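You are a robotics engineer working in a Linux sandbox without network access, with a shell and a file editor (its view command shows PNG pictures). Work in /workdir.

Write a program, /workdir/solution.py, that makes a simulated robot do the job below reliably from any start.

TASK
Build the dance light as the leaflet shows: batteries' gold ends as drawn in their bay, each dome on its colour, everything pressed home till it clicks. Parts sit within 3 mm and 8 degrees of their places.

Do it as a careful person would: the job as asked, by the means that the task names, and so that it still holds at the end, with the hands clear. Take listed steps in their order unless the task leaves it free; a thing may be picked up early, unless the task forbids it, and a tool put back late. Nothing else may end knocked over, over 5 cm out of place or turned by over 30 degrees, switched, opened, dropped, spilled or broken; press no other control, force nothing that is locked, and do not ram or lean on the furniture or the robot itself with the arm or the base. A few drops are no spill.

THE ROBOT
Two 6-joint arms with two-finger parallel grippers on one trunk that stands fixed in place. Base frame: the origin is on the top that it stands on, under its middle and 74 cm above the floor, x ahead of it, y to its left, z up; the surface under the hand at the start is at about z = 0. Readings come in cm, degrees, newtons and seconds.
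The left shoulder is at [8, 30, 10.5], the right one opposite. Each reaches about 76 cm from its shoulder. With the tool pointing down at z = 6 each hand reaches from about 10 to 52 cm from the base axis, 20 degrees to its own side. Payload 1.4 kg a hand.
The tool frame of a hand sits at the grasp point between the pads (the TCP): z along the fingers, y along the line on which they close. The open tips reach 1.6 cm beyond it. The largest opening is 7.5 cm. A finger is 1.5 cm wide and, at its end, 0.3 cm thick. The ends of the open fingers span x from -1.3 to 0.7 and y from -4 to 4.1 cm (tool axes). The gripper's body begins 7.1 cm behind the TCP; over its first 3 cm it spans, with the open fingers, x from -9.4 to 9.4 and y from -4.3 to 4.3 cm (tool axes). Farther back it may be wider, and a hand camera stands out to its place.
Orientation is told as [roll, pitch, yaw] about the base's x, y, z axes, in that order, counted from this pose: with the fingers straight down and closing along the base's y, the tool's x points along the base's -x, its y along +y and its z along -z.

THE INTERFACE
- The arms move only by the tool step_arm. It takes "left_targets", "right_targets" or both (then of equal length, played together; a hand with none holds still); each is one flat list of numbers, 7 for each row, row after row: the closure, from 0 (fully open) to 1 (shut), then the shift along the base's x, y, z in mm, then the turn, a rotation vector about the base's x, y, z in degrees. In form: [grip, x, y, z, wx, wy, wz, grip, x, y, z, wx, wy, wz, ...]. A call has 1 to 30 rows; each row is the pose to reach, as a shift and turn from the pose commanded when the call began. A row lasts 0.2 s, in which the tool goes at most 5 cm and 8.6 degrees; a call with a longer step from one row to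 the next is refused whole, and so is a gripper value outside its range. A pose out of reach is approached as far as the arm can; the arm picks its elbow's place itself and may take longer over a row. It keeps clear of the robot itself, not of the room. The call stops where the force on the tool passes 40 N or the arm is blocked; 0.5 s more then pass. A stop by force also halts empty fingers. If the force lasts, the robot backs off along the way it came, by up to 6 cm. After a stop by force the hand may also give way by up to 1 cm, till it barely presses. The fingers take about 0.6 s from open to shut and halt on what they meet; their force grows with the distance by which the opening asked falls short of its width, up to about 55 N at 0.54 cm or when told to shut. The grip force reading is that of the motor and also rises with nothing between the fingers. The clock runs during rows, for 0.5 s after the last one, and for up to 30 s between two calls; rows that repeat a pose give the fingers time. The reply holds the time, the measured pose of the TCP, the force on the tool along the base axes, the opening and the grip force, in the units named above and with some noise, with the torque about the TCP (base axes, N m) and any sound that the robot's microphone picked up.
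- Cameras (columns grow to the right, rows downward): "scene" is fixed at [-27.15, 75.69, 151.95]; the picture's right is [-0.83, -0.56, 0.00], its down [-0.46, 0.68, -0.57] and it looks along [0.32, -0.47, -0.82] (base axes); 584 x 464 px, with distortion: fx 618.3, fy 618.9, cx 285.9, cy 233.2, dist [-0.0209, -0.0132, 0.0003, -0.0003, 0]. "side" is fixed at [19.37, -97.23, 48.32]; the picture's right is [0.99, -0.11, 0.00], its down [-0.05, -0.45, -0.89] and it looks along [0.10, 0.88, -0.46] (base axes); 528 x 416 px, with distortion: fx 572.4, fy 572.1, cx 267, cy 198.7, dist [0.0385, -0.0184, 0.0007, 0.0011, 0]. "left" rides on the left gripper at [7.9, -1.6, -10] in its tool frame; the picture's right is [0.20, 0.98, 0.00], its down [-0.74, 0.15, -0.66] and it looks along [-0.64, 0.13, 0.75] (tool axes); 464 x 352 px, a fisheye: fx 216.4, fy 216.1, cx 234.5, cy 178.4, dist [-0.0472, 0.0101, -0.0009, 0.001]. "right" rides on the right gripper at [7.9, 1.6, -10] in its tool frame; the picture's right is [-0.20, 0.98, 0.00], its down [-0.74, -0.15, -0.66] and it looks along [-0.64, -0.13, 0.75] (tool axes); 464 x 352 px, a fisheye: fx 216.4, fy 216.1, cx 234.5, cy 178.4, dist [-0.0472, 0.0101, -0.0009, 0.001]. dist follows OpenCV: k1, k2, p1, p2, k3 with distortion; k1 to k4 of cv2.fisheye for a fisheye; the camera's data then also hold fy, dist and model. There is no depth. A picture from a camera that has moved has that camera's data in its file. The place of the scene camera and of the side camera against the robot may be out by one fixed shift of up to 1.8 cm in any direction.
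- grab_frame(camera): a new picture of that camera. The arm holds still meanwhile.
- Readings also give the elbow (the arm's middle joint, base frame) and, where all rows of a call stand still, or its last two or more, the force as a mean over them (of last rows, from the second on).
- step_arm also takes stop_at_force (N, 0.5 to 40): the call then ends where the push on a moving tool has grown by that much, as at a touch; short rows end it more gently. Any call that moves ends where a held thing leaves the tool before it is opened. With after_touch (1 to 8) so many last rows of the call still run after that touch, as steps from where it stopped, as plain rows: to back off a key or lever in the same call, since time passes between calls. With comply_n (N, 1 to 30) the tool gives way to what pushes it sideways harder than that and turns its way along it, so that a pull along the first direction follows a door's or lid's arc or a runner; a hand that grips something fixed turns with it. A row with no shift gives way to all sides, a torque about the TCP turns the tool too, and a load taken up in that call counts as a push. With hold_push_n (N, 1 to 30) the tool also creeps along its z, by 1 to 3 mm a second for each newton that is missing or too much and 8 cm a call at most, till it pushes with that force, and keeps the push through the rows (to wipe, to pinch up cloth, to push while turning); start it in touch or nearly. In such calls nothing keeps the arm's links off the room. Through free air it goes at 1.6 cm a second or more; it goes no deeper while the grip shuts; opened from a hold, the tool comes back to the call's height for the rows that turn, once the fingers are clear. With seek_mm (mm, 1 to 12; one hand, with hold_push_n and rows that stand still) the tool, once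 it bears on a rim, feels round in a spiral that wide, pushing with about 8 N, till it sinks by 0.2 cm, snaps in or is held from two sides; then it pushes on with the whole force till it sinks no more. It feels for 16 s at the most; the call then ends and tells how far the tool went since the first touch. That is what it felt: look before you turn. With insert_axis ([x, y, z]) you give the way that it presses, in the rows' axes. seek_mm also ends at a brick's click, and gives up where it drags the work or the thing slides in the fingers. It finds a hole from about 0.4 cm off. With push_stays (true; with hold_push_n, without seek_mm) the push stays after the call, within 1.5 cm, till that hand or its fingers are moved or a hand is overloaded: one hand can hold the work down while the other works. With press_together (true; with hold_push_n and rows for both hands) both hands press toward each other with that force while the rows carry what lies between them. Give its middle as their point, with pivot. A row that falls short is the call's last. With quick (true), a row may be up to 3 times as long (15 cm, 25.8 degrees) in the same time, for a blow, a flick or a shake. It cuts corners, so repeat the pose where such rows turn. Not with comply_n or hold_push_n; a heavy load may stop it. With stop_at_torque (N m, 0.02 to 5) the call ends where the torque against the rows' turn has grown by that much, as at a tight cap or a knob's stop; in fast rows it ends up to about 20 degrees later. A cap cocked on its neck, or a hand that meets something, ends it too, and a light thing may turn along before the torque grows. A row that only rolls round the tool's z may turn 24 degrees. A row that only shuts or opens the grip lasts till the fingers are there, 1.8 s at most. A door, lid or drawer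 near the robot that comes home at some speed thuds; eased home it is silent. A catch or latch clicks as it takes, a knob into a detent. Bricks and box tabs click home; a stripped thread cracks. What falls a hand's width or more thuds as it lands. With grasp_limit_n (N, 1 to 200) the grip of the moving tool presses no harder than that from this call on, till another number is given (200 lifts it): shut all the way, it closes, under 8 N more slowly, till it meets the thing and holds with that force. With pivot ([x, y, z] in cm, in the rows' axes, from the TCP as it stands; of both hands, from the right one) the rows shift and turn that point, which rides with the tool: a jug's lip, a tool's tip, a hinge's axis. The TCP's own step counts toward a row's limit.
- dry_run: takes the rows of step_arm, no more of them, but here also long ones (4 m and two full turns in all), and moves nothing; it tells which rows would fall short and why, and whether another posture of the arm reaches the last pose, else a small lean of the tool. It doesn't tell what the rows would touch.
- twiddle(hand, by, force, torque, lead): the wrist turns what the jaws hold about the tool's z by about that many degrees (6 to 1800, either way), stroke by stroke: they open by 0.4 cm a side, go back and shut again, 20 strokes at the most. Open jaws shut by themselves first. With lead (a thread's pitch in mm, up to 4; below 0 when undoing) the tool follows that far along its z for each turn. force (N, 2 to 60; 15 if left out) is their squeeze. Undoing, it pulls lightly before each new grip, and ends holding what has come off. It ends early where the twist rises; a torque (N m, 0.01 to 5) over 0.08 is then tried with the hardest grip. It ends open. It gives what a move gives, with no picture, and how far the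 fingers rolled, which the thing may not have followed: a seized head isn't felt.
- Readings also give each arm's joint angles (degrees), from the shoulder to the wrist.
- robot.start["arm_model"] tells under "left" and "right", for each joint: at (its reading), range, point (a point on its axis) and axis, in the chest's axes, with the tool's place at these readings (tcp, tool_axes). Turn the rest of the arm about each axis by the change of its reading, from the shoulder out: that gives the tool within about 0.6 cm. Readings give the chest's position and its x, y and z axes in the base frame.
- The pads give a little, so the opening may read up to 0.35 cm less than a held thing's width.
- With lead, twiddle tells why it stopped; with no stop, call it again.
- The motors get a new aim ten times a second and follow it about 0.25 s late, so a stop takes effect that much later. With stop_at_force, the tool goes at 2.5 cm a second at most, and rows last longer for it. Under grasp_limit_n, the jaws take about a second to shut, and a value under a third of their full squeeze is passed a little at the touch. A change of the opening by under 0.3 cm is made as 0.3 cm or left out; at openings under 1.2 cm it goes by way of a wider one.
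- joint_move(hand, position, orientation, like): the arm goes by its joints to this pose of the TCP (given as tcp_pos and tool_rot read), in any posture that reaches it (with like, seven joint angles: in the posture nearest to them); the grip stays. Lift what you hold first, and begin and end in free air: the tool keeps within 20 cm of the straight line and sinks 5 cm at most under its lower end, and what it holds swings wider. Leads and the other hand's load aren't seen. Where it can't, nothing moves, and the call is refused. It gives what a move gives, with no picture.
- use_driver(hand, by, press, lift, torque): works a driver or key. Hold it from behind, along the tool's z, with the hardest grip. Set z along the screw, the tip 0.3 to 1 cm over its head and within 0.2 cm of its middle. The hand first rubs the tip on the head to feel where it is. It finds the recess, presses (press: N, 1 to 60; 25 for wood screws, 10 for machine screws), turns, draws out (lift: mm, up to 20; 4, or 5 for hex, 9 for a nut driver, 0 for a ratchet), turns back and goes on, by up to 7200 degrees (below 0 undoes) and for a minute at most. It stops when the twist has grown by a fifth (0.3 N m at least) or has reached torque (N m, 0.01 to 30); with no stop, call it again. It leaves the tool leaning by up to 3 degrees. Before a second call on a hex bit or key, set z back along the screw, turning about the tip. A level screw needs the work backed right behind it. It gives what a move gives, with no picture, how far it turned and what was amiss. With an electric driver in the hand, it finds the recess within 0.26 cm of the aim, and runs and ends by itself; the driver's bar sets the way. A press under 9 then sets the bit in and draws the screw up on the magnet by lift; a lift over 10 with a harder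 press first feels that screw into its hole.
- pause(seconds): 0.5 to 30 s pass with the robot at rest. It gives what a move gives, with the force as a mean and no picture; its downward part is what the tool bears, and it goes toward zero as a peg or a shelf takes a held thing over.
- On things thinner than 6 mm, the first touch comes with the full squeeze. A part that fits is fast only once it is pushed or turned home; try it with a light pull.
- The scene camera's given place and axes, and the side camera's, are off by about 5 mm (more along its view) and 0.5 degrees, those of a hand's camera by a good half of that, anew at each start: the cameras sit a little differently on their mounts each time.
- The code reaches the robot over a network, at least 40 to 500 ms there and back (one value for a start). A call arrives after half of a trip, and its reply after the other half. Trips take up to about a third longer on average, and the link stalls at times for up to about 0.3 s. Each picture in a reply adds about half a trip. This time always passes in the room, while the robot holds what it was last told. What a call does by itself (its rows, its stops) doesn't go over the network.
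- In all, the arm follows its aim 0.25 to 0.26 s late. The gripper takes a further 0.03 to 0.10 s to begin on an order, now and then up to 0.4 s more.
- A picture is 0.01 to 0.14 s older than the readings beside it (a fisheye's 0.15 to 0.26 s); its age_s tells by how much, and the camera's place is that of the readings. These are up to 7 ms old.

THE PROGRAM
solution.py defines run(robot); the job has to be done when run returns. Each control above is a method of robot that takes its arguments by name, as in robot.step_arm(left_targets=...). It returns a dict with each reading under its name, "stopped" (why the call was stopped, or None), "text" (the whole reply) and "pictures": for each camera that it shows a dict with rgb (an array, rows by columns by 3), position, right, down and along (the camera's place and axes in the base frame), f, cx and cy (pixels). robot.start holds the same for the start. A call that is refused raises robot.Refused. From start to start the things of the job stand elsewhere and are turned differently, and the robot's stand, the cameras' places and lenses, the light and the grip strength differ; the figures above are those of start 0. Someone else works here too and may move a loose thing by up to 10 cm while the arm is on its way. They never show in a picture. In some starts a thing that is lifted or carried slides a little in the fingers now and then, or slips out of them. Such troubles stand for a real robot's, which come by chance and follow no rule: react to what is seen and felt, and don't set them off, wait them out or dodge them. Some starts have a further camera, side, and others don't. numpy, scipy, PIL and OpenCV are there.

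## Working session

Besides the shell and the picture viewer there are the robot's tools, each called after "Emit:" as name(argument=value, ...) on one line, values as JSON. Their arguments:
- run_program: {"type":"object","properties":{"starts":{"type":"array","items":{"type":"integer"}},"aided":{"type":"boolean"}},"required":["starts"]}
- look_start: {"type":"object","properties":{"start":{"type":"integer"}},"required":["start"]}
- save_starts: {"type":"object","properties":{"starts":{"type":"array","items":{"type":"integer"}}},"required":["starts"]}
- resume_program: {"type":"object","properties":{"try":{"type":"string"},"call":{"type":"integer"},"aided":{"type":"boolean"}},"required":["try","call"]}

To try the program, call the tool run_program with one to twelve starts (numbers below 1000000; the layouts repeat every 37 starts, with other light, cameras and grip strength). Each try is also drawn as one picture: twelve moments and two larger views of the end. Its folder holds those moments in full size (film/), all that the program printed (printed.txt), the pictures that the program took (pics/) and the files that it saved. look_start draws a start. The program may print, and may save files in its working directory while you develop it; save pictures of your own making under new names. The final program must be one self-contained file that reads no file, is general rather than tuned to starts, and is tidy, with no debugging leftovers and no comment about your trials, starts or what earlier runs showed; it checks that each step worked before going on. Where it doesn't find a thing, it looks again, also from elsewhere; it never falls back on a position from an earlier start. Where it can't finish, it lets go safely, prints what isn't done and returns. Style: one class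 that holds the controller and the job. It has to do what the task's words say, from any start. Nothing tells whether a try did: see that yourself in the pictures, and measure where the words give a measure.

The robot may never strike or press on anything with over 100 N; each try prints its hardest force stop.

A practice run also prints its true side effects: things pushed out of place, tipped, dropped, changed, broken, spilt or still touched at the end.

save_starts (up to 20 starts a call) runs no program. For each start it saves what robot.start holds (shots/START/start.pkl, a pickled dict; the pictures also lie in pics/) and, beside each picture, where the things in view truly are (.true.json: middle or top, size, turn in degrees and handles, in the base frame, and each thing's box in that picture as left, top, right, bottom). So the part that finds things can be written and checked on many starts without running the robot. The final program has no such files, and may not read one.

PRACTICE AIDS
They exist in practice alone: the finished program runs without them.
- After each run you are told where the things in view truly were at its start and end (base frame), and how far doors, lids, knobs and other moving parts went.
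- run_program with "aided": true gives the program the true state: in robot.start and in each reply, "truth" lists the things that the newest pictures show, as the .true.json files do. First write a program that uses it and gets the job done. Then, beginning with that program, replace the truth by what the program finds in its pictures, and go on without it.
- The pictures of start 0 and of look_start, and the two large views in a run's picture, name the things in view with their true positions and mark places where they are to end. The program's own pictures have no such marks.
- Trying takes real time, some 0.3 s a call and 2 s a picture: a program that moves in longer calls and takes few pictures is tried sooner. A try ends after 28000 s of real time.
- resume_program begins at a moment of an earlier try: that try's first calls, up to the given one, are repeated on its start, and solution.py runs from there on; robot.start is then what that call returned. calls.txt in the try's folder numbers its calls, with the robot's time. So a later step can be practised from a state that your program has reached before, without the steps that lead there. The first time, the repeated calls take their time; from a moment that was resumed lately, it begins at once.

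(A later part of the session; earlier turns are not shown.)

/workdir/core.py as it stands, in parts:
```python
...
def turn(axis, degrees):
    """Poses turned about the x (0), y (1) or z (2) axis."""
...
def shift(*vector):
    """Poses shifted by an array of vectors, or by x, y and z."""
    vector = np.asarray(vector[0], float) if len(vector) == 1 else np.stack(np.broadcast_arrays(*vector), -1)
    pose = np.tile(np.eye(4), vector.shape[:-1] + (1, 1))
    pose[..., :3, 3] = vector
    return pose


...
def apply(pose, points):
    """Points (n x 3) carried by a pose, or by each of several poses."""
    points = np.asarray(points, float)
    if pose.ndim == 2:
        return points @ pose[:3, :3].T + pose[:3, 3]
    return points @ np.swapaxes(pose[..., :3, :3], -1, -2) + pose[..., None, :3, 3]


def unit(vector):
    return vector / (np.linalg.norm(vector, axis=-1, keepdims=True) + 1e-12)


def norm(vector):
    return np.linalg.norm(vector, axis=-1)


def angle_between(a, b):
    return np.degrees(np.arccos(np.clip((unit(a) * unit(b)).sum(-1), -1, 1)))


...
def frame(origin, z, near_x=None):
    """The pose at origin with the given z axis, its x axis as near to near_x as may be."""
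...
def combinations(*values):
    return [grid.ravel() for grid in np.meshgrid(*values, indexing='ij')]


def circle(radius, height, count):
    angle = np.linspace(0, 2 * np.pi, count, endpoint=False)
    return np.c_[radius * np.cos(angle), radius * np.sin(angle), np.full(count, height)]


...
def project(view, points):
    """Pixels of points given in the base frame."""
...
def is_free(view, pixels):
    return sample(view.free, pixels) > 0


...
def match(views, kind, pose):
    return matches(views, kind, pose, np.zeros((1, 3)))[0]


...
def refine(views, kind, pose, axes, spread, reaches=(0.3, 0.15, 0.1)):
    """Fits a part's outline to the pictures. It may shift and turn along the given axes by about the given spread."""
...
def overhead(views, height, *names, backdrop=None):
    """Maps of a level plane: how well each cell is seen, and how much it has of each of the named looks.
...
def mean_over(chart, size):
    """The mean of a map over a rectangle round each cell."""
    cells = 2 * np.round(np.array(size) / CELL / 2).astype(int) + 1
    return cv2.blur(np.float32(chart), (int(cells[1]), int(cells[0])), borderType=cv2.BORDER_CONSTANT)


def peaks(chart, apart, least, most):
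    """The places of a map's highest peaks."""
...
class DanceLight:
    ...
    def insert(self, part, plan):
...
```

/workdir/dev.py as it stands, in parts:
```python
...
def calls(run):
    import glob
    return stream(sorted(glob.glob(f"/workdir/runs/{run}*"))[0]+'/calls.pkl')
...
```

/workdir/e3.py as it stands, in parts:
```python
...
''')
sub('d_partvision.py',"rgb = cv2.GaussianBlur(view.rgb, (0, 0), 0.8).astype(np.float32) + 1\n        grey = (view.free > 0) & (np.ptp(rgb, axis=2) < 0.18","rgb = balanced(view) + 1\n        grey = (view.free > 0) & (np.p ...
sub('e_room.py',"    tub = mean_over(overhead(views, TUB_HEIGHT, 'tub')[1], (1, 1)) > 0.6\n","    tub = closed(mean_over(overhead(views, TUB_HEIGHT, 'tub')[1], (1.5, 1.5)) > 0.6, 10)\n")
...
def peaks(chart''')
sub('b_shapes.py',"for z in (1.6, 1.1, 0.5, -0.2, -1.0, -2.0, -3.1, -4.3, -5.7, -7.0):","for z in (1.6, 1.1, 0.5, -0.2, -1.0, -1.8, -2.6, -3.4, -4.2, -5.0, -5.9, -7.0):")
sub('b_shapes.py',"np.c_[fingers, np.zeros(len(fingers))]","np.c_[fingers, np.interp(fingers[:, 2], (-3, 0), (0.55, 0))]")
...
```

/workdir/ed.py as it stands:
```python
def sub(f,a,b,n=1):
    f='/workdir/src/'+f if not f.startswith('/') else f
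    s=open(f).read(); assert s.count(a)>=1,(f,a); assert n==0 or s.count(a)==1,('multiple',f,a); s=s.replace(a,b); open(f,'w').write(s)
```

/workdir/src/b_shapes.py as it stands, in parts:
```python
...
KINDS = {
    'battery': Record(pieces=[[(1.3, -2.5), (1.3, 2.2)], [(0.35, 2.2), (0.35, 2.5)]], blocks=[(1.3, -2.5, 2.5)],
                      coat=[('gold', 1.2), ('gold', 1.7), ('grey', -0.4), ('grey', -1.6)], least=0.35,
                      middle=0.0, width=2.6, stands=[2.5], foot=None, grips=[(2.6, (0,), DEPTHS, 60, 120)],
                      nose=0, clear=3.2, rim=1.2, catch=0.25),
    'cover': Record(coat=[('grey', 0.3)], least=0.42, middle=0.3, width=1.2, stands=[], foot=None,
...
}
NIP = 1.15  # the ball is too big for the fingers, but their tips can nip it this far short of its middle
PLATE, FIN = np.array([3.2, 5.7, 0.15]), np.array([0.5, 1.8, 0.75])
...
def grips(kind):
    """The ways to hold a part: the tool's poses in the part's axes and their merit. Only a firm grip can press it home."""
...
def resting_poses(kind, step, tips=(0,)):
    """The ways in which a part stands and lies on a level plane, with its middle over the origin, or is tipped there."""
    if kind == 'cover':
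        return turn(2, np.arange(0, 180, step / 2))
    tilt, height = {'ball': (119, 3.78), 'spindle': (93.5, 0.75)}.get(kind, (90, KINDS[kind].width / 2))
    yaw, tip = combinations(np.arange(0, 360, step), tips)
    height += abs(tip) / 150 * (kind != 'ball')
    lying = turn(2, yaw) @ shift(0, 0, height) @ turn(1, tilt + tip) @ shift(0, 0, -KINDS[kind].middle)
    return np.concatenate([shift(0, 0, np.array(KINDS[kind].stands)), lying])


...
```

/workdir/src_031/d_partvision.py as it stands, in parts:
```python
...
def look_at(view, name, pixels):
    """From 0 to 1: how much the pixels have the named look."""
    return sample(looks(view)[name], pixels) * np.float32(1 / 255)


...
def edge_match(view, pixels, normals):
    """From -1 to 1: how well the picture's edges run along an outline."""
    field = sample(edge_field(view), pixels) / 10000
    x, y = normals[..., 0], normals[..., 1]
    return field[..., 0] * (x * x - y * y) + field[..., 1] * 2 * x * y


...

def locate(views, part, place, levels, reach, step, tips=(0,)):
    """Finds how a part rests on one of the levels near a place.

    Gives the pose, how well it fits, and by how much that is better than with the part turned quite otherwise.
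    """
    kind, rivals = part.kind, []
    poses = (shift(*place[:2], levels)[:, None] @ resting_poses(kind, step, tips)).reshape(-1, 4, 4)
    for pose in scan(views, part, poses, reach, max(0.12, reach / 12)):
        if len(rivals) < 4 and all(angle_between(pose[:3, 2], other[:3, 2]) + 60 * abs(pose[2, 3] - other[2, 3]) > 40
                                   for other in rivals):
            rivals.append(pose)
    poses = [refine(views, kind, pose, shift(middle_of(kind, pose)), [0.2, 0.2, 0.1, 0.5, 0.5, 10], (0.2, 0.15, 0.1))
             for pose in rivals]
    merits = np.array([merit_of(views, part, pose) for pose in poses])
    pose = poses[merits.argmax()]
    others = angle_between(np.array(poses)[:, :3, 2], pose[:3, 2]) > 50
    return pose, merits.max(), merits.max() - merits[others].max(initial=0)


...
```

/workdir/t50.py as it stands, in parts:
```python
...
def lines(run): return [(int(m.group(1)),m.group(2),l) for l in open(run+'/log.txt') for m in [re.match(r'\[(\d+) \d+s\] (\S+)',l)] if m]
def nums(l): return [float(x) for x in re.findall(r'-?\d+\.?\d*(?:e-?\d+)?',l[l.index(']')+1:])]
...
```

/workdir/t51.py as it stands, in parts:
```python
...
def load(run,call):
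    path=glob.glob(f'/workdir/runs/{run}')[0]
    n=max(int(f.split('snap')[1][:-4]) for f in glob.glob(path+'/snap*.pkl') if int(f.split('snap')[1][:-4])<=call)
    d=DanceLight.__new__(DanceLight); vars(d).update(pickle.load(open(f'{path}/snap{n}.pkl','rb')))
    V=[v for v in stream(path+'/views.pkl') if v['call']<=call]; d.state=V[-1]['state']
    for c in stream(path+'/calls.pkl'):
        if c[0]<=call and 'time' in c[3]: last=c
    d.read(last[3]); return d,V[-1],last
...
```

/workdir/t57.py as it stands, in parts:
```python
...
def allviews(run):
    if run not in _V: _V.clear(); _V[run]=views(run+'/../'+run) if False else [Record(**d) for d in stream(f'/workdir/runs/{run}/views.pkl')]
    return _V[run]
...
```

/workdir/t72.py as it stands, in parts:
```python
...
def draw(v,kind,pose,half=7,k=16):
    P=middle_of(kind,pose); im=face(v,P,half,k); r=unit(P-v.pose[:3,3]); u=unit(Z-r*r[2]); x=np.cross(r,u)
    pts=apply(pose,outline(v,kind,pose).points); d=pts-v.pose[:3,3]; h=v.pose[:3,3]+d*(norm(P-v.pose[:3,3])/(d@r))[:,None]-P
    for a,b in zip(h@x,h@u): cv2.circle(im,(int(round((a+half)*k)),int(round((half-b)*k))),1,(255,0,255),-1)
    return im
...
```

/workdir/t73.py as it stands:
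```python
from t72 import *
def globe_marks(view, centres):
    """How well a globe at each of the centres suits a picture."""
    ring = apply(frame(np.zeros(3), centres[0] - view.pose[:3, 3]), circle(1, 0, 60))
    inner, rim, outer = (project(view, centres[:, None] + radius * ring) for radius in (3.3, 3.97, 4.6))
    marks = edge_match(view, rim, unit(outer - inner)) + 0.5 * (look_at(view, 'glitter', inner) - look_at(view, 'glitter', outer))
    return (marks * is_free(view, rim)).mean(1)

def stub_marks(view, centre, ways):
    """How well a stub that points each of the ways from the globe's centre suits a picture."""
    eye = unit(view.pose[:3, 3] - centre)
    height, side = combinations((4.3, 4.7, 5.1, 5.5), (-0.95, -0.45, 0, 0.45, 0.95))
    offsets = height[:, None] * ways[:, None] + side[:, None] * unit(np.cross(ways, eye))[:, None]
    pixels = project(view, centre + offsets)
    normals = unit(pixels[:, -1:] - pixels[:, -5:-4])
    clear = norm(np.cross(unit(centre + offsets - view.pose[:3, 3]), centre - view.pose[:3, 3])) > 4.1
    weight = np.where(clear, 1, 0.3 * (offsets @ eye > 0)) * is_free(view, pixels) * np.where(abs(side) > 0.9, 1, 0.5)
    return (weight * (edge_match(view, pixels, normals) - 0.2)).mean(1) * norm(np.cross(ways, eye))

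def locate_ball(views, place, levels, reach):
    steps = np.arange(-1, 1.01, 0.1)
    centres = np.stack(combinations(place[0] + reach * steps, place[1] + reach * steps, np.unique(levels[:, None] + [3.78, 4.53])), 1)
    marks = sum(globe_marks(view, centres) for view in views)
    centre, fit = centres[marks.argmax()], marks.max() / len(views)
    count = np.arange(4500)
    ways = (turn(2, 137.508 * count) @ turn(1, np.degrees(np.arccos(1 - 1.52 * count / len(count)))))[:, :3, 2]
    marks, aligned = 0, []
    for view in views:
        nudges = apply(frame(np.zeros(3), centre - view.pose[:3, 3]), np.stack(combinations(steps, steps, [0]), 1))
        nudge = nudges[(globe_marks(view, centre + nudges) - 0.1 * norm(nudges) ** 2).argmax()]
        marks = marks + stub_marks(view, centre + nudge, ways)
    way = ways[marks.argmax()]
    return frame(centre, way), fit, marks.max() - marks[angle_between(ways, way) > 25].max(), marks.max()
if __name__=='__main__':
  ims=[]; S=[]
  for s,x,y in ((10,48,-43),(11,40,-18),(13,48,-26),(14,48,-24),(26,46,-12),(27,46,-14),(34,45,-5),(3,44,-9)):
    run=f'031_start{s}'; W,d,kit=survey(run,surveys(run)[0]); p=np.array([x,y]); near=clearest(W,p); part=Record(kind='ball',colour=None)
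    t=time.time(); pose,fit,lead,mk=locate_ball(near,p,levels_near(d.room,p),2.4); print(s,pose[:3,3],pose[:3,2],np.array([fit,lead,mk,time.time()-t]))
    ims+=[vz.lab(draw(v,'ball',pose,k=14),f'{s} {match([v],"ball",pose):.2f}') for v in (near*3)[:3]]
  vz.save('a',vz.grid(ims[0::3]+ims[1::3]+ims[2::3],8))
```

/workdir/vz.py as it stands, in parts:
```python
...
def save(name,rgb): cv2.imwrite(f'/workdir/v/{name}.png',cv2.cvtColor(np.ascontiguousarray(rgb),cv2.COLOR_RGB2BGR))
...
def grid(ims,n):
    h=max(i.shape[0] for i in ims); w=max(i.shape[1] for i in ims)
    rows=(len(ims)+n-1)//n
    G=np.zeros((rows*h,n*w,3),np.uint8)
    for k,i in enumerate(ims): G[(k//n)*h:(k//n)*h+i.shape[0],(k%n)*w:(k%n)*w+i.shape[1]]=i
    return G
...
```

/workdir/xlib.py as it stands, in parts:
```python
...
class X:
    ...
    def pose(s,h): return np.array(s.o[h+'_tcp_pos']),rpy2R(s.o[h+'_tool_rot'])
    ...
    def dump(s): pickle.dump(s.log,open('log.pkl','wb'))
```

```bash
cd /workdir && cat t50.py t72.py t56.py lg.py t28.py; ls runs | tr '\n' ' '; grep -h -A12 '===== ball' runs/031_start{3,4,6,10,13}/log.txt | grep -E '=====|inspect|plan' | head -60
```

```text
"""per insertion summary: t50.py GLOB kinds"""
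from dev import *
import glob,re,sys
def lines(run): return [(int(m.group(1)),m.group(2),l) for l in open(run+'/log.txt') for m in [re.match(r'\[(\d+) \d+s\] (\S+)',l)] if m]
def nums(l): return [float(x) for x in re.findall(r'-?\d+\.?\d*(?:e-?\d+)?',l[l.index(']')+1:])]
def episodes(run):
    L=lines(run); V=[v for v in stream(run+'/views.pkl') if v['held']]; V=[{k:x for k,x in v.items() if k in('call','held','tool','arm','q','state')} for v in V]
    E=[]; cur=None
    for n,w,l in L:
        if w=='held':
            if cur is None or cur.pecks and cur.kind!='ball':
                v=[v for v in V if v['call']<=n][-1]
                cur=Record(run=run,n=n,kind=v['held']['kind'],v=v,held=nums(l),pecks=[],presses=[],end='',clicked=False); E.append(cur)
        elif cur and w=='peck': cur.pecks.append(nums(l))
        elif cur and w=='press': cur.presses.append(nums(l)); cur.clicked|='True' in l
        elif cur and w=='regrasp': cur.end+='R'
        elif w in('=====','Setback:'): cur=None
    return E
if __name__=='__main__':
  for run in sorted(glob.glob('/workdir/runs/'+sys.argv[1])):
    for e in episodes(run):
        if e.kind not in sys.argv[2].split(','): continue
        g=invert(e.v['held']['grasp']); lean=angle_between(g[:3,2],-Z)
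        low=apply(g,[[x,0,1.6] for x in(-.75,.75)])[:,2].min()
        z=[p[5] for p in e.pecks]
        if len(sys.argv)>3 and e.clicked and len(z)<=int(sys.argv[3]): continue
        print(run.split('start')[1],e.n,e.v['arm'][0],'lean%.0f low%.2f'%(lean,low),'fit%.2f'%e.held[4],'d%.2f a%.0f'%(norm(np.array(e.held[:3])),e.held[3]),'OK' if e.clicked else '--',e.end,len(e.presses),' '.join('%d'%round(100*x) for x in z))
from t67 import *
def draw(v,kind,pose,half=7,k=16):
    P=middle_of(kind,pose); im=face(v,P,half,k); r=unit(P-v.pose[:3,3]); u=unit(Z-r*r[2]); x=np.cross(r,u)
    pts=apply(pose,outline(v,kind,pose).points); d=pts-v.pose[:3,3]; h=v.pose[:3,3]+d*(norm(P-v.pose[:3,3])/(d@r))[:,None]-P
    for a,b in zip(h@x,h@u): cv2.circle(im,(int(round((a+half)*k)),int(round((half-b)*k))),1,(255,0,255),-1)
    return im
if __name__=='__main__':
  ims=[]; S=[]
  for s,x,y in ((10,48,-43),(11,40,-18),(13,48,-26),(14,48,-24),(26,46,-12),(27,46,-14),(34,45,-5)):
    run=f'031_start{s}'; W,d,kit=survey(run,surveys(run)[0]); p=np.array([x,y]); near=clearest(W,p); part=Record(kind='ball',colour=None)
    pose,fit,lead=locate(near,part,p,levels_near(d.room,p),2.4,30); print(s,pose[:3,3],pose[:3,2],fit,lead)
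    ims+=[vz.lab(draw(v,'ball',pose),f'{s} {match([v],"ball",pose):.2f}') for v in (near*3)[:3]]
  vz.save('a',vz.grid(ims[0::3]+ims[1::3]+ims[2::3],7))
from t50 import *
for run in sorted(glob.glob('/workdir/runs/'+sys.argv[1])):
    L=lines(run); out=[]; kind=None
    for i,(n,w,l) in enumerate(L):
        if w=='=====': kind=l.split()[3]
        if w=='plan' and kind==sys.argv[2]:
            j=max(k for k in range(i) if L[k][1]=='inspect'); a=nums(L[j][2])
            nxt=[x for x in L[i+1:] if x[1] in('=====','plan','Setback:')][:1]; end=nxt[0][0] if nxt else 9999
            pk=sum(1 for x in L if x[1]=='peck' and n<x[0]<=end)
            out.append('%d:z%.2f/f%.2f/%s%s'%(n,a[6],a[7],pk if 'True' in l else 'relay','!' if nxt and nxt[0][1]=='Setback:' else ''))
    print(run.split('start')[1],' '.join(out).replace('0.','.').replace('z.00/','').replace('z-.00/',''))
import sys,re,glob
run=glob.glob(f'/workdir/runs/{sys.argv[1]}')[0]; a=int(sys.argv[2]) if len(sys.argv)>2 else 0; b=int(sys.argv[3]) if len(sys.argv)>3 else 99999
skip=sys.argv[4].split(',') if len(sys.argv)>4 else []
for l in open(run+'/log.txt'):
    m=re.match(r'\[(\d+) \d+s\] (\S+)',l)
    if m and a<=int(m.group(1))<=b and m.group(2) not in skip:
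        l=re.sub(r' +',' ',l.rstrip()).replace('[ ','[').replace(' ]',']').replace(' None',''); l=re.sub(r'(?<![0-9])0\.(?=[0-9])','.',l)
        print(re.sub(r' \d+s\]',']',l)[:int(sys.argv[5]) if len(sys.argv)>5 else 150])
from dev import *
run,a,b=sys.argv[1],int(sys.argv[2]),int(sys.argv[3])
for n,name,k,o in calls(run):
    if a<=n<=b and 'time' in o:
        h='left' if 'left_targets' in k or k.get('hand')=='left' or k.get('camera')=='left' else 'right'
        rows=len(k.get(h+'_targets',[]))//7
        print(n,name[:4],h[0],rows,'t',o.get('time'),np.array(o[h+'_tcp_pos']),np.array(o[h+'_tool_rot']),'F',np.array(o[h+'_ft_force']),'w',o[h+'_gripper_width'],o.get('heard') or '',o.get('stopped') or '')
003_start0 004_start1 004_start16 004_start29 005_start0 006_start0 006_start1 007_start0 008_start0 009_start0 010_start0 011_start0 011_start10 011_start19 011_start26 011_start27 011_start30 011_start32 011_start34 011_start35 011_start5 011_start7 011_start8 012_start0 013_start0 014_start0 015_start0 016_start0 017_start0 018_start0 019_start0 020_start0 021_start0 022_start0 023_start0 024_start0 024_start19 024_start30 024_start34 024_start35 024_start7 025_start0 026_start19 026_start30 026_start34 026_start35 026_start5 026_start7 027_start10 027_start2 027_start26 027_start27 027_start34 027_start7 028_start34 029_start34 030_start34 031_start10 031_start11 031_start12 031_start13 031_start14 031_start26 031_start27 031_start3 031_start34 031_start4 031_start6 031_start9 032_start0 033_start0 033_start3 [1096 2312s] ===== ball None [ 2.8   0.   14.55] [44.44 -8.53  5.34]
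[1104 2323s] inspect 3 [ 0.23  0.17 -0.27] [-0.01 -0.    1.  ] 0.63 0.33
[1104 2323s] plan right True 11.43 1.95 [ 0.71 -0.51 -0.5 ] [ 0.87 -0.   -0.5 ] [  77.99   37.02   65.3    60.31  146.81 -108.14]
[1159 2816s] ===== ball None [ 2.8   0.   14.55] [ 43.93 -28.63   5.35]
[1167 2829s] inspect 3 [ 0.    0.14 -0.03] [-0.01  0.    1.  ] 0.68 0.45
[1167 2829s] plan right True 11.31 1.95 [ 0.26 -0.44 -0.86] [ 0.5  -0.   -0.87] [  75.1    -7.    102.39   75.8   118.88 -105.34]
[955 2106s] ===== ball None [ 2.8   0.   14.55] [ 40.23 -13.75   5.33]
[962 2116s] inspect 3 [ 0.16  0.01 -0.06] [-0.   -0.01  1.  ] 0.74 0.39
[962 2116s] plan right True 11.72 1.95 [ 0.08  0.77 -0.64] [ 0.77 -0.   -0.64] [  78.1    17.17   88.21   63.48  139.84 -105.48]
[1387 2898s] ===== ball None [ 2.8   0.   14.55] [ 48.5  -43.07   4.48]
[1394 2936s] inspect 3 [-0.11 -0.07  0.03] [ 0.61  0.62 -0.49] 0.27 0.11
[1396 2947s] inspect 4 [-0.12 -0.09  0.06] [ 0.5  -0.86  0.01] 0.36 0.04
[1396 2947s] plan right [28.   16.    4.58] 6.42 1.95 [ 0.27 -0.06 -0.96] [ 0.33  0.   -0.95] [  80.19   46.52   64.01   63.87  107.75 -100.99]
[1422 3021s] inspect 3 [ 1.23  0.8  -0.08] [-0.87  0.03 -0.49] 0.24 0.17
[1424 3030s] inspect 4 [ 1.21  0.7  -0.1 ] [-0.85  0.2  -0.49] 0.22 0.15
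[1465 3105s] ===== ball None [ 2.8   0.   14.55] [29.67 17.12  4.55]
[1471 3128s] inspect 3 [ 0.06 -0.09 -0.05] [-0.9  -0.32  0.28] 0.44 0.05
[1473 3133s] inspect 4 [ 0.09 -0.09 -0.02] [-0.03  0.88 -0.47] 0.42 0.12
[1473 3133s] plan left [18.   48.    4.25] 6.69 1.95 [ 0.22 -0.73 -0.65] [ 0.94 -0.   -0.34] [-106.89   12.37  142.1    62.88   27.96   48.56]
[1491 3187s] ===== ball None [ 2.8   0.   14.55] [29.75 17.03  4.53]
[1497 3225s] inspect 3 [-0.16 -0.31 -0.07] [-0.85  0.23 -0.48] 0.36 0.06
[1499 3233s] inspect 4 [ 0.17 -0.35 -0.03] [-0.85 -0.2  -0.49] 0.35 0.03
[1507 3255s] inspect 3 [-0.12  0.34  0.  ] [-1.    0.02  0.01] 0.47 0.14
[1510 3265s] inspect 4 [-0.29  0.2  -0.06] [-0.96 -0.01  0.27] 0.42 0.11
[1518 3286s] inspect 3 [ 0.36 -0.43  0.14] [-1.    0.    0.02] 0.51 0.09
[1520 3293s] inspect 4 [ 0.35 -0.37  0.05] [-1.   -0.01  0.02] 0.47 0.08
[1520 3293s] plan left True 11.18 1.95 [ 0.75  0.01 -0.66] [-0.32 -0.56 -0.77] [ 47.14  11.07  89.8   64.53  51.42 110.64]
[1086 2408s] ===== ball None [ 2.8   0.   14.55] [ 48.24 -26.07   4.71]
[1092 2442s] inspect 3 [ 0.09  0.14 -0.23] [-0.45  0.19  0.87] 0.39 0.04
[1094 2452s] inspect 4 [ 0.11  0.16 -0.27] [ 0.62  0.61 -0.49] 0.3 0.02
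[1094 2452s] plan right [ 22.   -42.     3.78] 4.17 7.1 [ 0.01  0.01 -1.  ] [-0.02  0.   -1.  ] [-24.83 -11.81 128.31  61.22  91.78 -65.47]
[1119 2516s] inspect 3 [-0.75 -0.21  0.07] [-0.25 -0.84 -0.49] -0.06 -0.06
```

```bash
cd /workdir && python3 lg.py 031_start13 915 960 | cut -c1-200; python3 t28.py 031_start13 928 937 | cut -c1-220
```

```text
[916] shut 2.62 [-.15 -.19 1.56]
[923] held [.01 .01 -.03] 2.06 .77 2.62
[928] peck [0. 0. 0.] [.04 -.22 .58] 5.5 .04 .0
[933] peck [0. 0. .06] [.12 -.32 .58] 5.6 .01 .0
[938] peck [0. 0. .05] [.23 -.14 .66] 3.9 .0 .0
[943] peck [0. 0. .08] [.15 -.1 .64] 5.8 .01 .0
[948] peck [-.04 .04 .09] [-.06 -.12 .14] 3.2 .86 .1
[949] press 18 [-.35 -.28 -.35] [-1.5 7.4 15.8] False
[950] press 25 [-.53 -.37 -.55] [-.2 5.5 20.7] False
[956] peck [-.04 .04 .07] [-.03 .16 .67] 6.5 .0 .0
928 step r 11 t 2144.2 [22.8  -4.64  7.69] [ 14.2  49.8 -58.2] F [-0.5 -0.3  5.5] w 2.62  
929 step r 7 t 2146.3 [22.75 -4.83  7.99] [ 13.9  49.  -58.5] F [ 0.4  5.6 -2.3] w 2.62  
930 step r 2 t 2147.4 [22.83 -4.68  7.98] [ 14.3  48.6 -58.3] F [ 1.7  0.3 -0.5] w 2.62  
931 step r 3 t 2148.7 [22.82 -4.68  8.08] [ 14.8  48.4 -58. ] F [ 0.3 -0.1  0.1] w 2.62  
932 step r 1 t 2149.6 [22.83 -4.68  8.09] [ 14.8  48.5 -58. ] F [ 0.3 -0.9 -0.9] w 2.62  
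933 step r 11 t 2152.5 [22.88 -4.74  7.68] [ 13.8  49.9 -58.8] F [-1.3  0.6  5.6] w 2.62  
934 step r 7 t 2154.6 [22.69 -4.92  7.94] [ 13.3  49.2 -59.2] F [-1.   2.  -1.2] w 2.62 pop 
935 step r 3 t 2155.9 [22.88 -4.63  8.08] [ 14.8  48.4 -58.3] F [ 1.2  0.  -1. ] w 2.62  
936 step r 3 t 2157.3 [22.94 -4.55  8.18] [ 14.8  48.3 -58.5] F [1.4 0.4 0.2] w 2.62  
937 step r 1 t 2158.2 [22.84 -4.6   8.17] [ 14.7  48.3 -58.3] F [ 0.  -0.8 -0.2] w 2.62  
```

```bash
cd /workdir && cat > t76.py <<'E'
from dev import *
import glob,re,collections
for r in (3,4,6,10,13,9):
    C=calls(f'031_start{r}'); H=collections.Counter(); 
    for n,name,k,o in C:
        if o.get('heard'): H[o['heard']]+=1
    print(r,dict(H))
E
python3 t76.py
python3 - <<'E'
import sys; sys.path.insert(0,'/workdir')
from ed import sub
sub('d_partvision.py','''def locate(views, part, place, levels, reach, step, tips=(0,)):
    """Finds how a part rests on one of the levels near a place.

    Gives the pose, how well it fits, and by how much that is better than with the part turned quite otherwise.
    """
    kind, rivals = part.kind, []
''','''def globe_marks(view, centres):
    """How well the ball's globe suits a picture at each of the centres."""
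    ring = apply(frame(np.zeros(3), centres[0] - view.pose[:3, 3]), circle(1, 0, 60))
    inner, rim, outer = (project(view, centres[:, None] + radius * ring) for radius in (3.3, 3.97, 4.6))
    marks = edge_match(view, rim, unit(outer - inner)) + (look_at(view, 'glitter', inner) - look_at(view, 'glitter', outer)) / 2
    return (marks * is_free(view, rim)).mean(1)


def stub_marks(view, centre, ways):
    """How well the ball's stub suits a picture if it points each of the ways from the globe's centre."""
    eye = unit(view.pose[:3, 3] - centre)
    height, side = combinations((4.3, 4.7, 5.1, 5.5), (-0.95, -0.45, 0, 0.45, 0.95))
    offsets = height[:, None] * ways[:, None] + side[:, None] * unit(np.cross(ways, eye))[:, None]
    pixels = project(view, centre + offsets)
    beside = norm(np.cross(unit(centre + offsets - view.pose[:3, 3]), centre - view.pose[:3, 3])) > 4.1
    weight = np.where(beside, 1, 0.3 * (offsets @ eye > 0)) * is_free(view, pixels) * np.where(abs(side) > 0.9, 1, 0.5)
    marks = edge_match(view, pixels, unit(pixels[:, -1:] - pixels[:, -5:-4])) - 0.2
    return (weight * marks).mean(1) * norm(np.cross(ways, eye))


def locate_ball(views, place, levels, reach):
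    """As locate, for the ball, which may rest at any tilt: first its globe, then its stub."""
    steps, count = np.arange(-1, 1.01, 0.1), np.arange(4500)
    heights = np.unique(levels[:, None] + [BALL_LYING, *KINDS['ball'].stands])
    centres = np.stack(combinations(place[0] + reach * steps, place[1] + reach * steps, heights), 1)
    marks = np.mean([globe_marks(view, centres) for view in views], 0)
    centre, fit = centres[marks.argmax()], marks.max()
    ways = (turn(2, 137.508 * count) @ turn(1, np.degrees(np.arccos(1 - 1.52 * count / len(count)))))[:, :3, 2]
    marks = 0
    for view in views:
        nudges = apply(frame(np.zeros(3), centre - view.pose[:3, 3]), np.stack(combinations(steps, steps, [0]), 1))
        nudge = nudges[(globe_marks(view, centre + nudges) - 0.1 * norm(nudges) ** 2).argmax()]
        marks = marks + stub_marks(view, centre + nudge, ways)
    way = ways[marks.argmax()]
    return frame(centre, way), fit, marks.max() - marks[angle_between(ways, way) > 25].max()


def locate(views, part, place, levels, reach, step, tips=(0,)):
    """Finds how a part rests on one of the levels near a place.

    Gives the pose, how well it fits, and by how much that is better than with the part turned quite otherwise.
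    """
    kind, rivals = part.kind, []
    if kind == 'ball':
        return locate_ball(views, place, levels, reach)
''')
sub('b_shapes.py',"NIP = 1.15 ","BALL_LYING = 3.78  # the height of its middle where the ball lies on its globe\nNIP = 1.15 ")
sub('b_shapes.py',"{'ball': (119, 3.78),","{'ball': (119, BALL_LYING),")
E
python3 build.py
cat > t77.py <<'E'
"""ball inspect episodes with the new locator"""
from t72 import *
def episodes(run,kind):
    L=lines('/workdir/runs/'+run); V=allviews(run); k=None; out=[]
    for i,(n,w,l) in enumerate(L):
        if w=='=====': k=l.split()[3]
        if w=='inspect' and k==kind and (i+1==len(L) or L[i+1][1]!='inspect' or nums(L[i+1][2])[0]<=nums(l)[0]):
            m=int(nums(l)[0]); out.append((n,[v for v in V if v.call<=n][-m:],nums(l)))
    return out
def aim(W):
    A=0;b=0
    for v in W:
        r=v.pose[:3,:3]@(turn(1,0)[:3,2]); 
    return None
if __name__=='__main__':
  out=[]
  for run in ['031_start3','031_start4','031_start6','031_start10','031_start13','031_start11','026_start19','026_start30','026_start35','026_start5','026_start7','026_start34']:
    for n,W,a in episodes(run,'ball'):
        W=[Record(**{'plain':True,'cast':np.ones(3,np.float32),**vars(v)}) for v in W]
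        g=mean_over(overhead(W,4.5,'glitter')[1],(5,5))*(overhead(W,4.5,'glitter')[0]>.4*overhead(W,4.5,'glitter')[0].max()); p=peaks(g,1,0,1)[0]
        out.append((run,n,W,p))
  pickle.dump([(r,n,[Record(**{k:x for k,x in vars(v).items() if k not in('looks','edges')}) for v in W],p) for r,n,W,p in out],open('ballviews.pkl','wb'))
  print([(r,n,len(W),p) for r,n,W,p in out])
E
python3 t77.py
```

```text
3 {'snap': 18}
4 {'snap': 18}
6 {'snap': 18}
10 {'snap': 18}
13 {'snap': 18, 'pop': 2}
9 {'snap': 10, 'pop': 4}
[('031_start3', 1104, 3, array([45.75, -7.5 ])), ('031_start4', 1167, 3, array([ 44.5 , -27.75])), ('031_start6', 962, 3, array([ 40.75, -13.25])), ('031_start10', 1396, 4, array([ 48.5, -42.5])), ('031_start10', 1424, 4, array([30.  , 16.25])), ('031_start10', 1473, 4, array([29.5, 16. ])), ('031_start10', 1499, 4, array([30.5 , 15.75])), ('031_start10', 1510, 4, array([30. , 16.5])), ('031_start10', 1520, 4, array([30.  , 16.25])), ('031_start13', 1094, 4, array([ 48.  , -25.75])), ('031_start13', 1119, 3, array([ 28.5, -33.5])), ('026_start19', 329, 3, array([ 40.  , -30.75])), ('026_start30', 121, 4, array([51.5 , -7.25])), ('026_start30', 149, 4, array([ 40.75, -18.25])), ('026_start30', 191, 3, array([ 40.  , -18.25])), ('026_start30', 245, 3, array([ 41.25, -21.  ])), ('026_start30', 254, 3, array([ 40.5 , -21.25])), ('026_start35', 120, 3, array([ 63.75, -28.25])), ('026_start35', 146, 4, array([ 34.25, -32.25])), ('026_start5', 122, 4, array([ 41.5 , -25.75])), ('026_start5', 192, 4, array([ 40.5 , -24.75])), ('026_start5', 216, 3, array([ 32.25, -31.25])), ('026_start7', 154, 3, array([49.75, -1.75])), ('026_start7', 179, 4, array([ 46.5, -41.5])), ('026_start7', 201, 4, array([ 46.75, -41.25])), ('026_start7', 343, 4, array([14.5, -8. ])), ('026_start34',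 124, 3, array([46.5, -6. ])), ('026_start34', 187, 4, array([48.  , -5.75])), ('026_start34', 198, 4, array([48.  , -6.25])), ('026_start34', 259, 4, array([49.25, -5.5 ])), ('026_start34', 318, 3, array([47.5 , -6.75])), ('026_start34', 370, 3, array([51.75, -7.5 ])), ('026_start34', 435, 3, array([2.5, 2. ])), ('026_start34', 474, 3, array([52.5,  2.5])), ('026_start34', 485, 4, array([52.,  3.])), ('026_start34', 511, 3, array([45.  , 20.25])), ('026_start34', 557, 4, array([45.5 , 20.75]))]
```

```bash
cd /workdir && cat > t78.py <<'E'
from t72 import *
B=pickle.load(open('ballviews.pkl','rb')); ims=[]
for i,(run,n,W,p) in enumerate(B):
    W=W[:3]
    t=time.time(); pose,fit,lead=locate_ball(W,p,np.array([0,.8]),2.0)
    pose2,fit2,lead2=locate_ball(W,pose[:2,3],np.array([0,.8]),1.0)
    r=refine(W,'ball',pose2,shift(pose2[:3,3]),[.3,.3,.2,6,6,6],(.3,.2,.15,.1))
    print(i,run[2:],n,pose2[:3,3],pose2[:3,2],np.array([fit,fit2,lead2]),'ref',(r-pose2)[:3,3],'%.0f'%angle_between(r[:3,2],pose2[:3,2]),np.array([match(W,'ball',pose2),match(W,'ball',r)]))
    ims.append(np.vstack([vz.lab(draw(v,'ball',r,k=11),f'{i}') for v in W[:2]]))
vz.save('a',vz.grid(ims,13))
E
python3 t78.py
```

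```text
0 1_start3 1104 [44.75 -8.3   5.33] [-0.05 -0.01  1.  ] [0.63 0.63 0.09] ref [-0.02  0.04 -0.2 ] 2 [0.42 0.66]
1 1_start4 1167 [ 44.   -28.45   5.33] [-0.08 -0.05  1.  ] [0.66 0.66 0.06] ref [ 0.13 -0.03 -0.15] 2 [0.43 0.51]
2 1_start6 962 [ 40.55 -13.65   5.33] [ 0.88 -0.04 -0.47] [0.7  0.71 0.  ] ref [ 0.01 -0.09 -0.19] 3 [0.3  0.32]
3 1_start10 1396 [ 48.5  -43.     4.25] [ 0.38 -0.92  0.06] [0.56 0.59 0.54] ref [-0.14 -0.08  0.05] 2 [0.3  0.29]
4 1_start10 1424 [29.7  16.95  4.58] [-0.99 -0.12  0.07] [0.64 0.66 0.29] ref [ 0.09  0.08 -0.13] 3 [0.52 0.43]
5 1_start10 1473 [29.9  17.1   4.58] [-0.98 -0.12 -0.14] [0.61 0.62 0.12] ref [-0.09 -0.09  0.02] 1 [0.53 0.59]
6 1_start10 1499 [29.6  16.95  5.05] [-0.98 -0.08  0.16] [0.58 0.6  0.09] ref [ 0.11 -0.1  -0.13] 2 [0.36 0.38]
7 1_start10 1510 [29.8  16.8   4.53] [-1.   -0.09  0.04] [0.71 0.71 0.19] ref [ 0.05  0.12 -0.23] 3 [0.56 0.55]
8 1_start10 1520 [29.6  16.75  5.05] [-0.99 -0.04 -0.15] [0.61 0.62 0.15] ref [ 0.13  0.05 -0.24] 2 [0.5  0.54]
9 1_start13 1094 [ 48.2  -25.85   5.05] [ 0.85 -0.53 -0.08] [0.66 0.69 0.34] ref [-0.06 -0.02  0.01] 1 [0.39 0.45]
10 1_start13 1119 [ 26.4  -33.7    5.05] [ 0.86 -0.3  -0.41] [0.31 0.33 0.  ] ref [ 0.02  0.01 -0.13] 2 [0.06 0.07]
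11 6_start19 329 [ 40.4  -30.95   4.58] [-0.99  0.08  0.14] [0.57 0.6  0.55] ref [ 0.07 -0.11  0.14] 2 [0.61 0.63]
12 6_start30 121 [51.9  -8.45  3.78] [ 0.11 -0.88 -0.46] [0.42 0.43 0.36] ref [ 0.03  0.01 -0.06] 4 [0.37 0.36]
13 6_start30 149 [ 41.15 -18.75   4.25] [-0.73  0.54  0.42] [0.72 0.73 0.16] ref [-0.05  0.05  0.03] 1 [0.5  0.52]
14 6_start30 191 [ 40.8  -18.75   4.58] [-0.76  0.53  0.37] [0.64 0.64 0.41] ref [ 0.05 -0.08  0.1 ] 1 [0.63 0.65]
15 6_start30 245 [ 40.95 -21.3    4.58] [ 0.95 -0.02 -0.31] [0.73 0.76 0.07] ref [ 0.   -0.03  0.05] 2 [0.4  0.43]
16 6_start30 254 [ 40.9  -21.45   4.58] [-0.71  0.31  0.63] [0.61 0.62 0.37] ref [ 0.1  -0.08 -0.1 ] 1 [0.36 0.39]
17 6_start35 120 [ 64.25 -28.85   3.78] [0.93 0.19 0.31] [0.55 0.57 0.53] ref [-0.23  0.02  0.14] 5 [0.29 0.45]
18 6_start35 146 [ 34.35 -33.15   4.25] [-0.5  -0.81 -0.3 ] [0.51 0.53 0.18] ref [-0.09 -0.12 -0.19] 3 [0.4  0.39]
19 6_start5 122 [ 40.   -24.65   5.05] [ 0.6  -0.8  -0.03] [0.58 0.61 0.38] ref [ 0.06 -0.1  -0.29] 1 [0.48 0.63]
20 6_start5 192 [ 39.7  -24.65   4.58] [ 0.68 -0.73 -0.07] [0.59 0.61 0.59] ref [-0.07 -0.05 -0.16] 5 [0.56 0.58]
21 6_start5 216 [ 32.15 -31.45   5.05] [-0.5  -0.78 -0.38] [0.68 0.69 0.6 ] ref [ 0.09  0.   -0.39] 0 [0.63 0.59]
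22 6_start7 154 [48.05 -0.25  3.78] [0.73 0.68 0.02] [0.56 0.6  0.29] ref [-0.2   0.01 -0.1 ] 2 [0.34 0.52]
23 6_start7 179 [ 46.6  -42.1    3.78] [-0.57 -0.79 -0.23] [0.59 0.59 0.24] ref [ 0.08  0.03 -0.05] 3 [0.33 0.35]
24 6_start7 201 [ 46.75 -42.05   3.78] [-0.57 -0.76 -0.31] [0.54 0.54 0.21] ref [ 0.04  0.02 -0.19] 3 [0.44 0.41]
25 6_start7 343 [14.6  -7.9   3.78] [ 0.61 -0.78  0.13] [0.59 0.63 0.23] ref [ 0.14  0.03 -0.37] 1 [0.46 0.4 ]
26 6_start34 124 [44.9  -5.5   4.58] [ 0.73 -0.68  0.07] [0.64 0.68 0.63] ref [-0.04 -0.14 -0.36] 4 [0.54 0.47]
27 6_start34 187 [47.3  -6.45  4.58] [ 0.53 -0.75 -0.39] [0.64 0.66 0.24] ref [-0.1  -0.08  0.14] 2 [0.49 0.6 ]
28 6_start34 198 [47.4  -6.55  4.58] [ 0.59 -0.76 -0.28] [0.65 0.69 0.03] ref [-0.07 -0.04 -0.08] 5 [0.4  0.52]
29 6_start34 259 [48.25 -6.    4.58] [-0.18  0.75  0.63] [0.7 0.7 0. ] ref [-0.08 -0.12 -0.18] 1 [0.21 0.29]
30 6_start34 318 [50.   -7.45  4.25] [ 0.81 -0.21  0.55] [0.55 0.7  0.09] ref [ 0.32 -0.16 -0.12] 2 [0.34 0.36]
31 6_start34 370 [51.55 -8.4   4.25] [ 0.08  0.99 -0.08] [0.68 0.7  0.09] ref [ 0.09  0.04 -0.08] 0 [0.34 0.29]
32 6_start34 435 [0.7  1.2  5.33] [-0.27 -0.35  0.9 ] [0.44 0.44 0.06] ref [-0.08 -0.17 -0.16] 3 [0.11 0.09]
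33 6_start34 474 [51.6   2.8   3.78] [ 0.6  -0.19  0.78] [0.58 0.61 0.39] ref [ 0.03 -0.01 -0.  ] 1 [0.72 0.79]
34 6_start34 485 [51.7   2.9   3.78] [0.82 0.04 0.57] [0.54 0.58 0.04] ref [ 0.24  0.08 -0.36] 4 [0.46 0.41]
35 6_start34 511 [44.5  20.15  3.78] [-0.14 -0.94 -0.32] [0.6  0.62 0.53] ref [ 0.23  0.19 -0.4 ] 3 [0.48 0.48]
36 6_start34 557 [46.1  20.95  3.78] [-0.34 -0.88 -0.32] [0.56 0.55 0.63] ref [ 0.32  0.23 -0.46] 2 [0.47 0.47]
```

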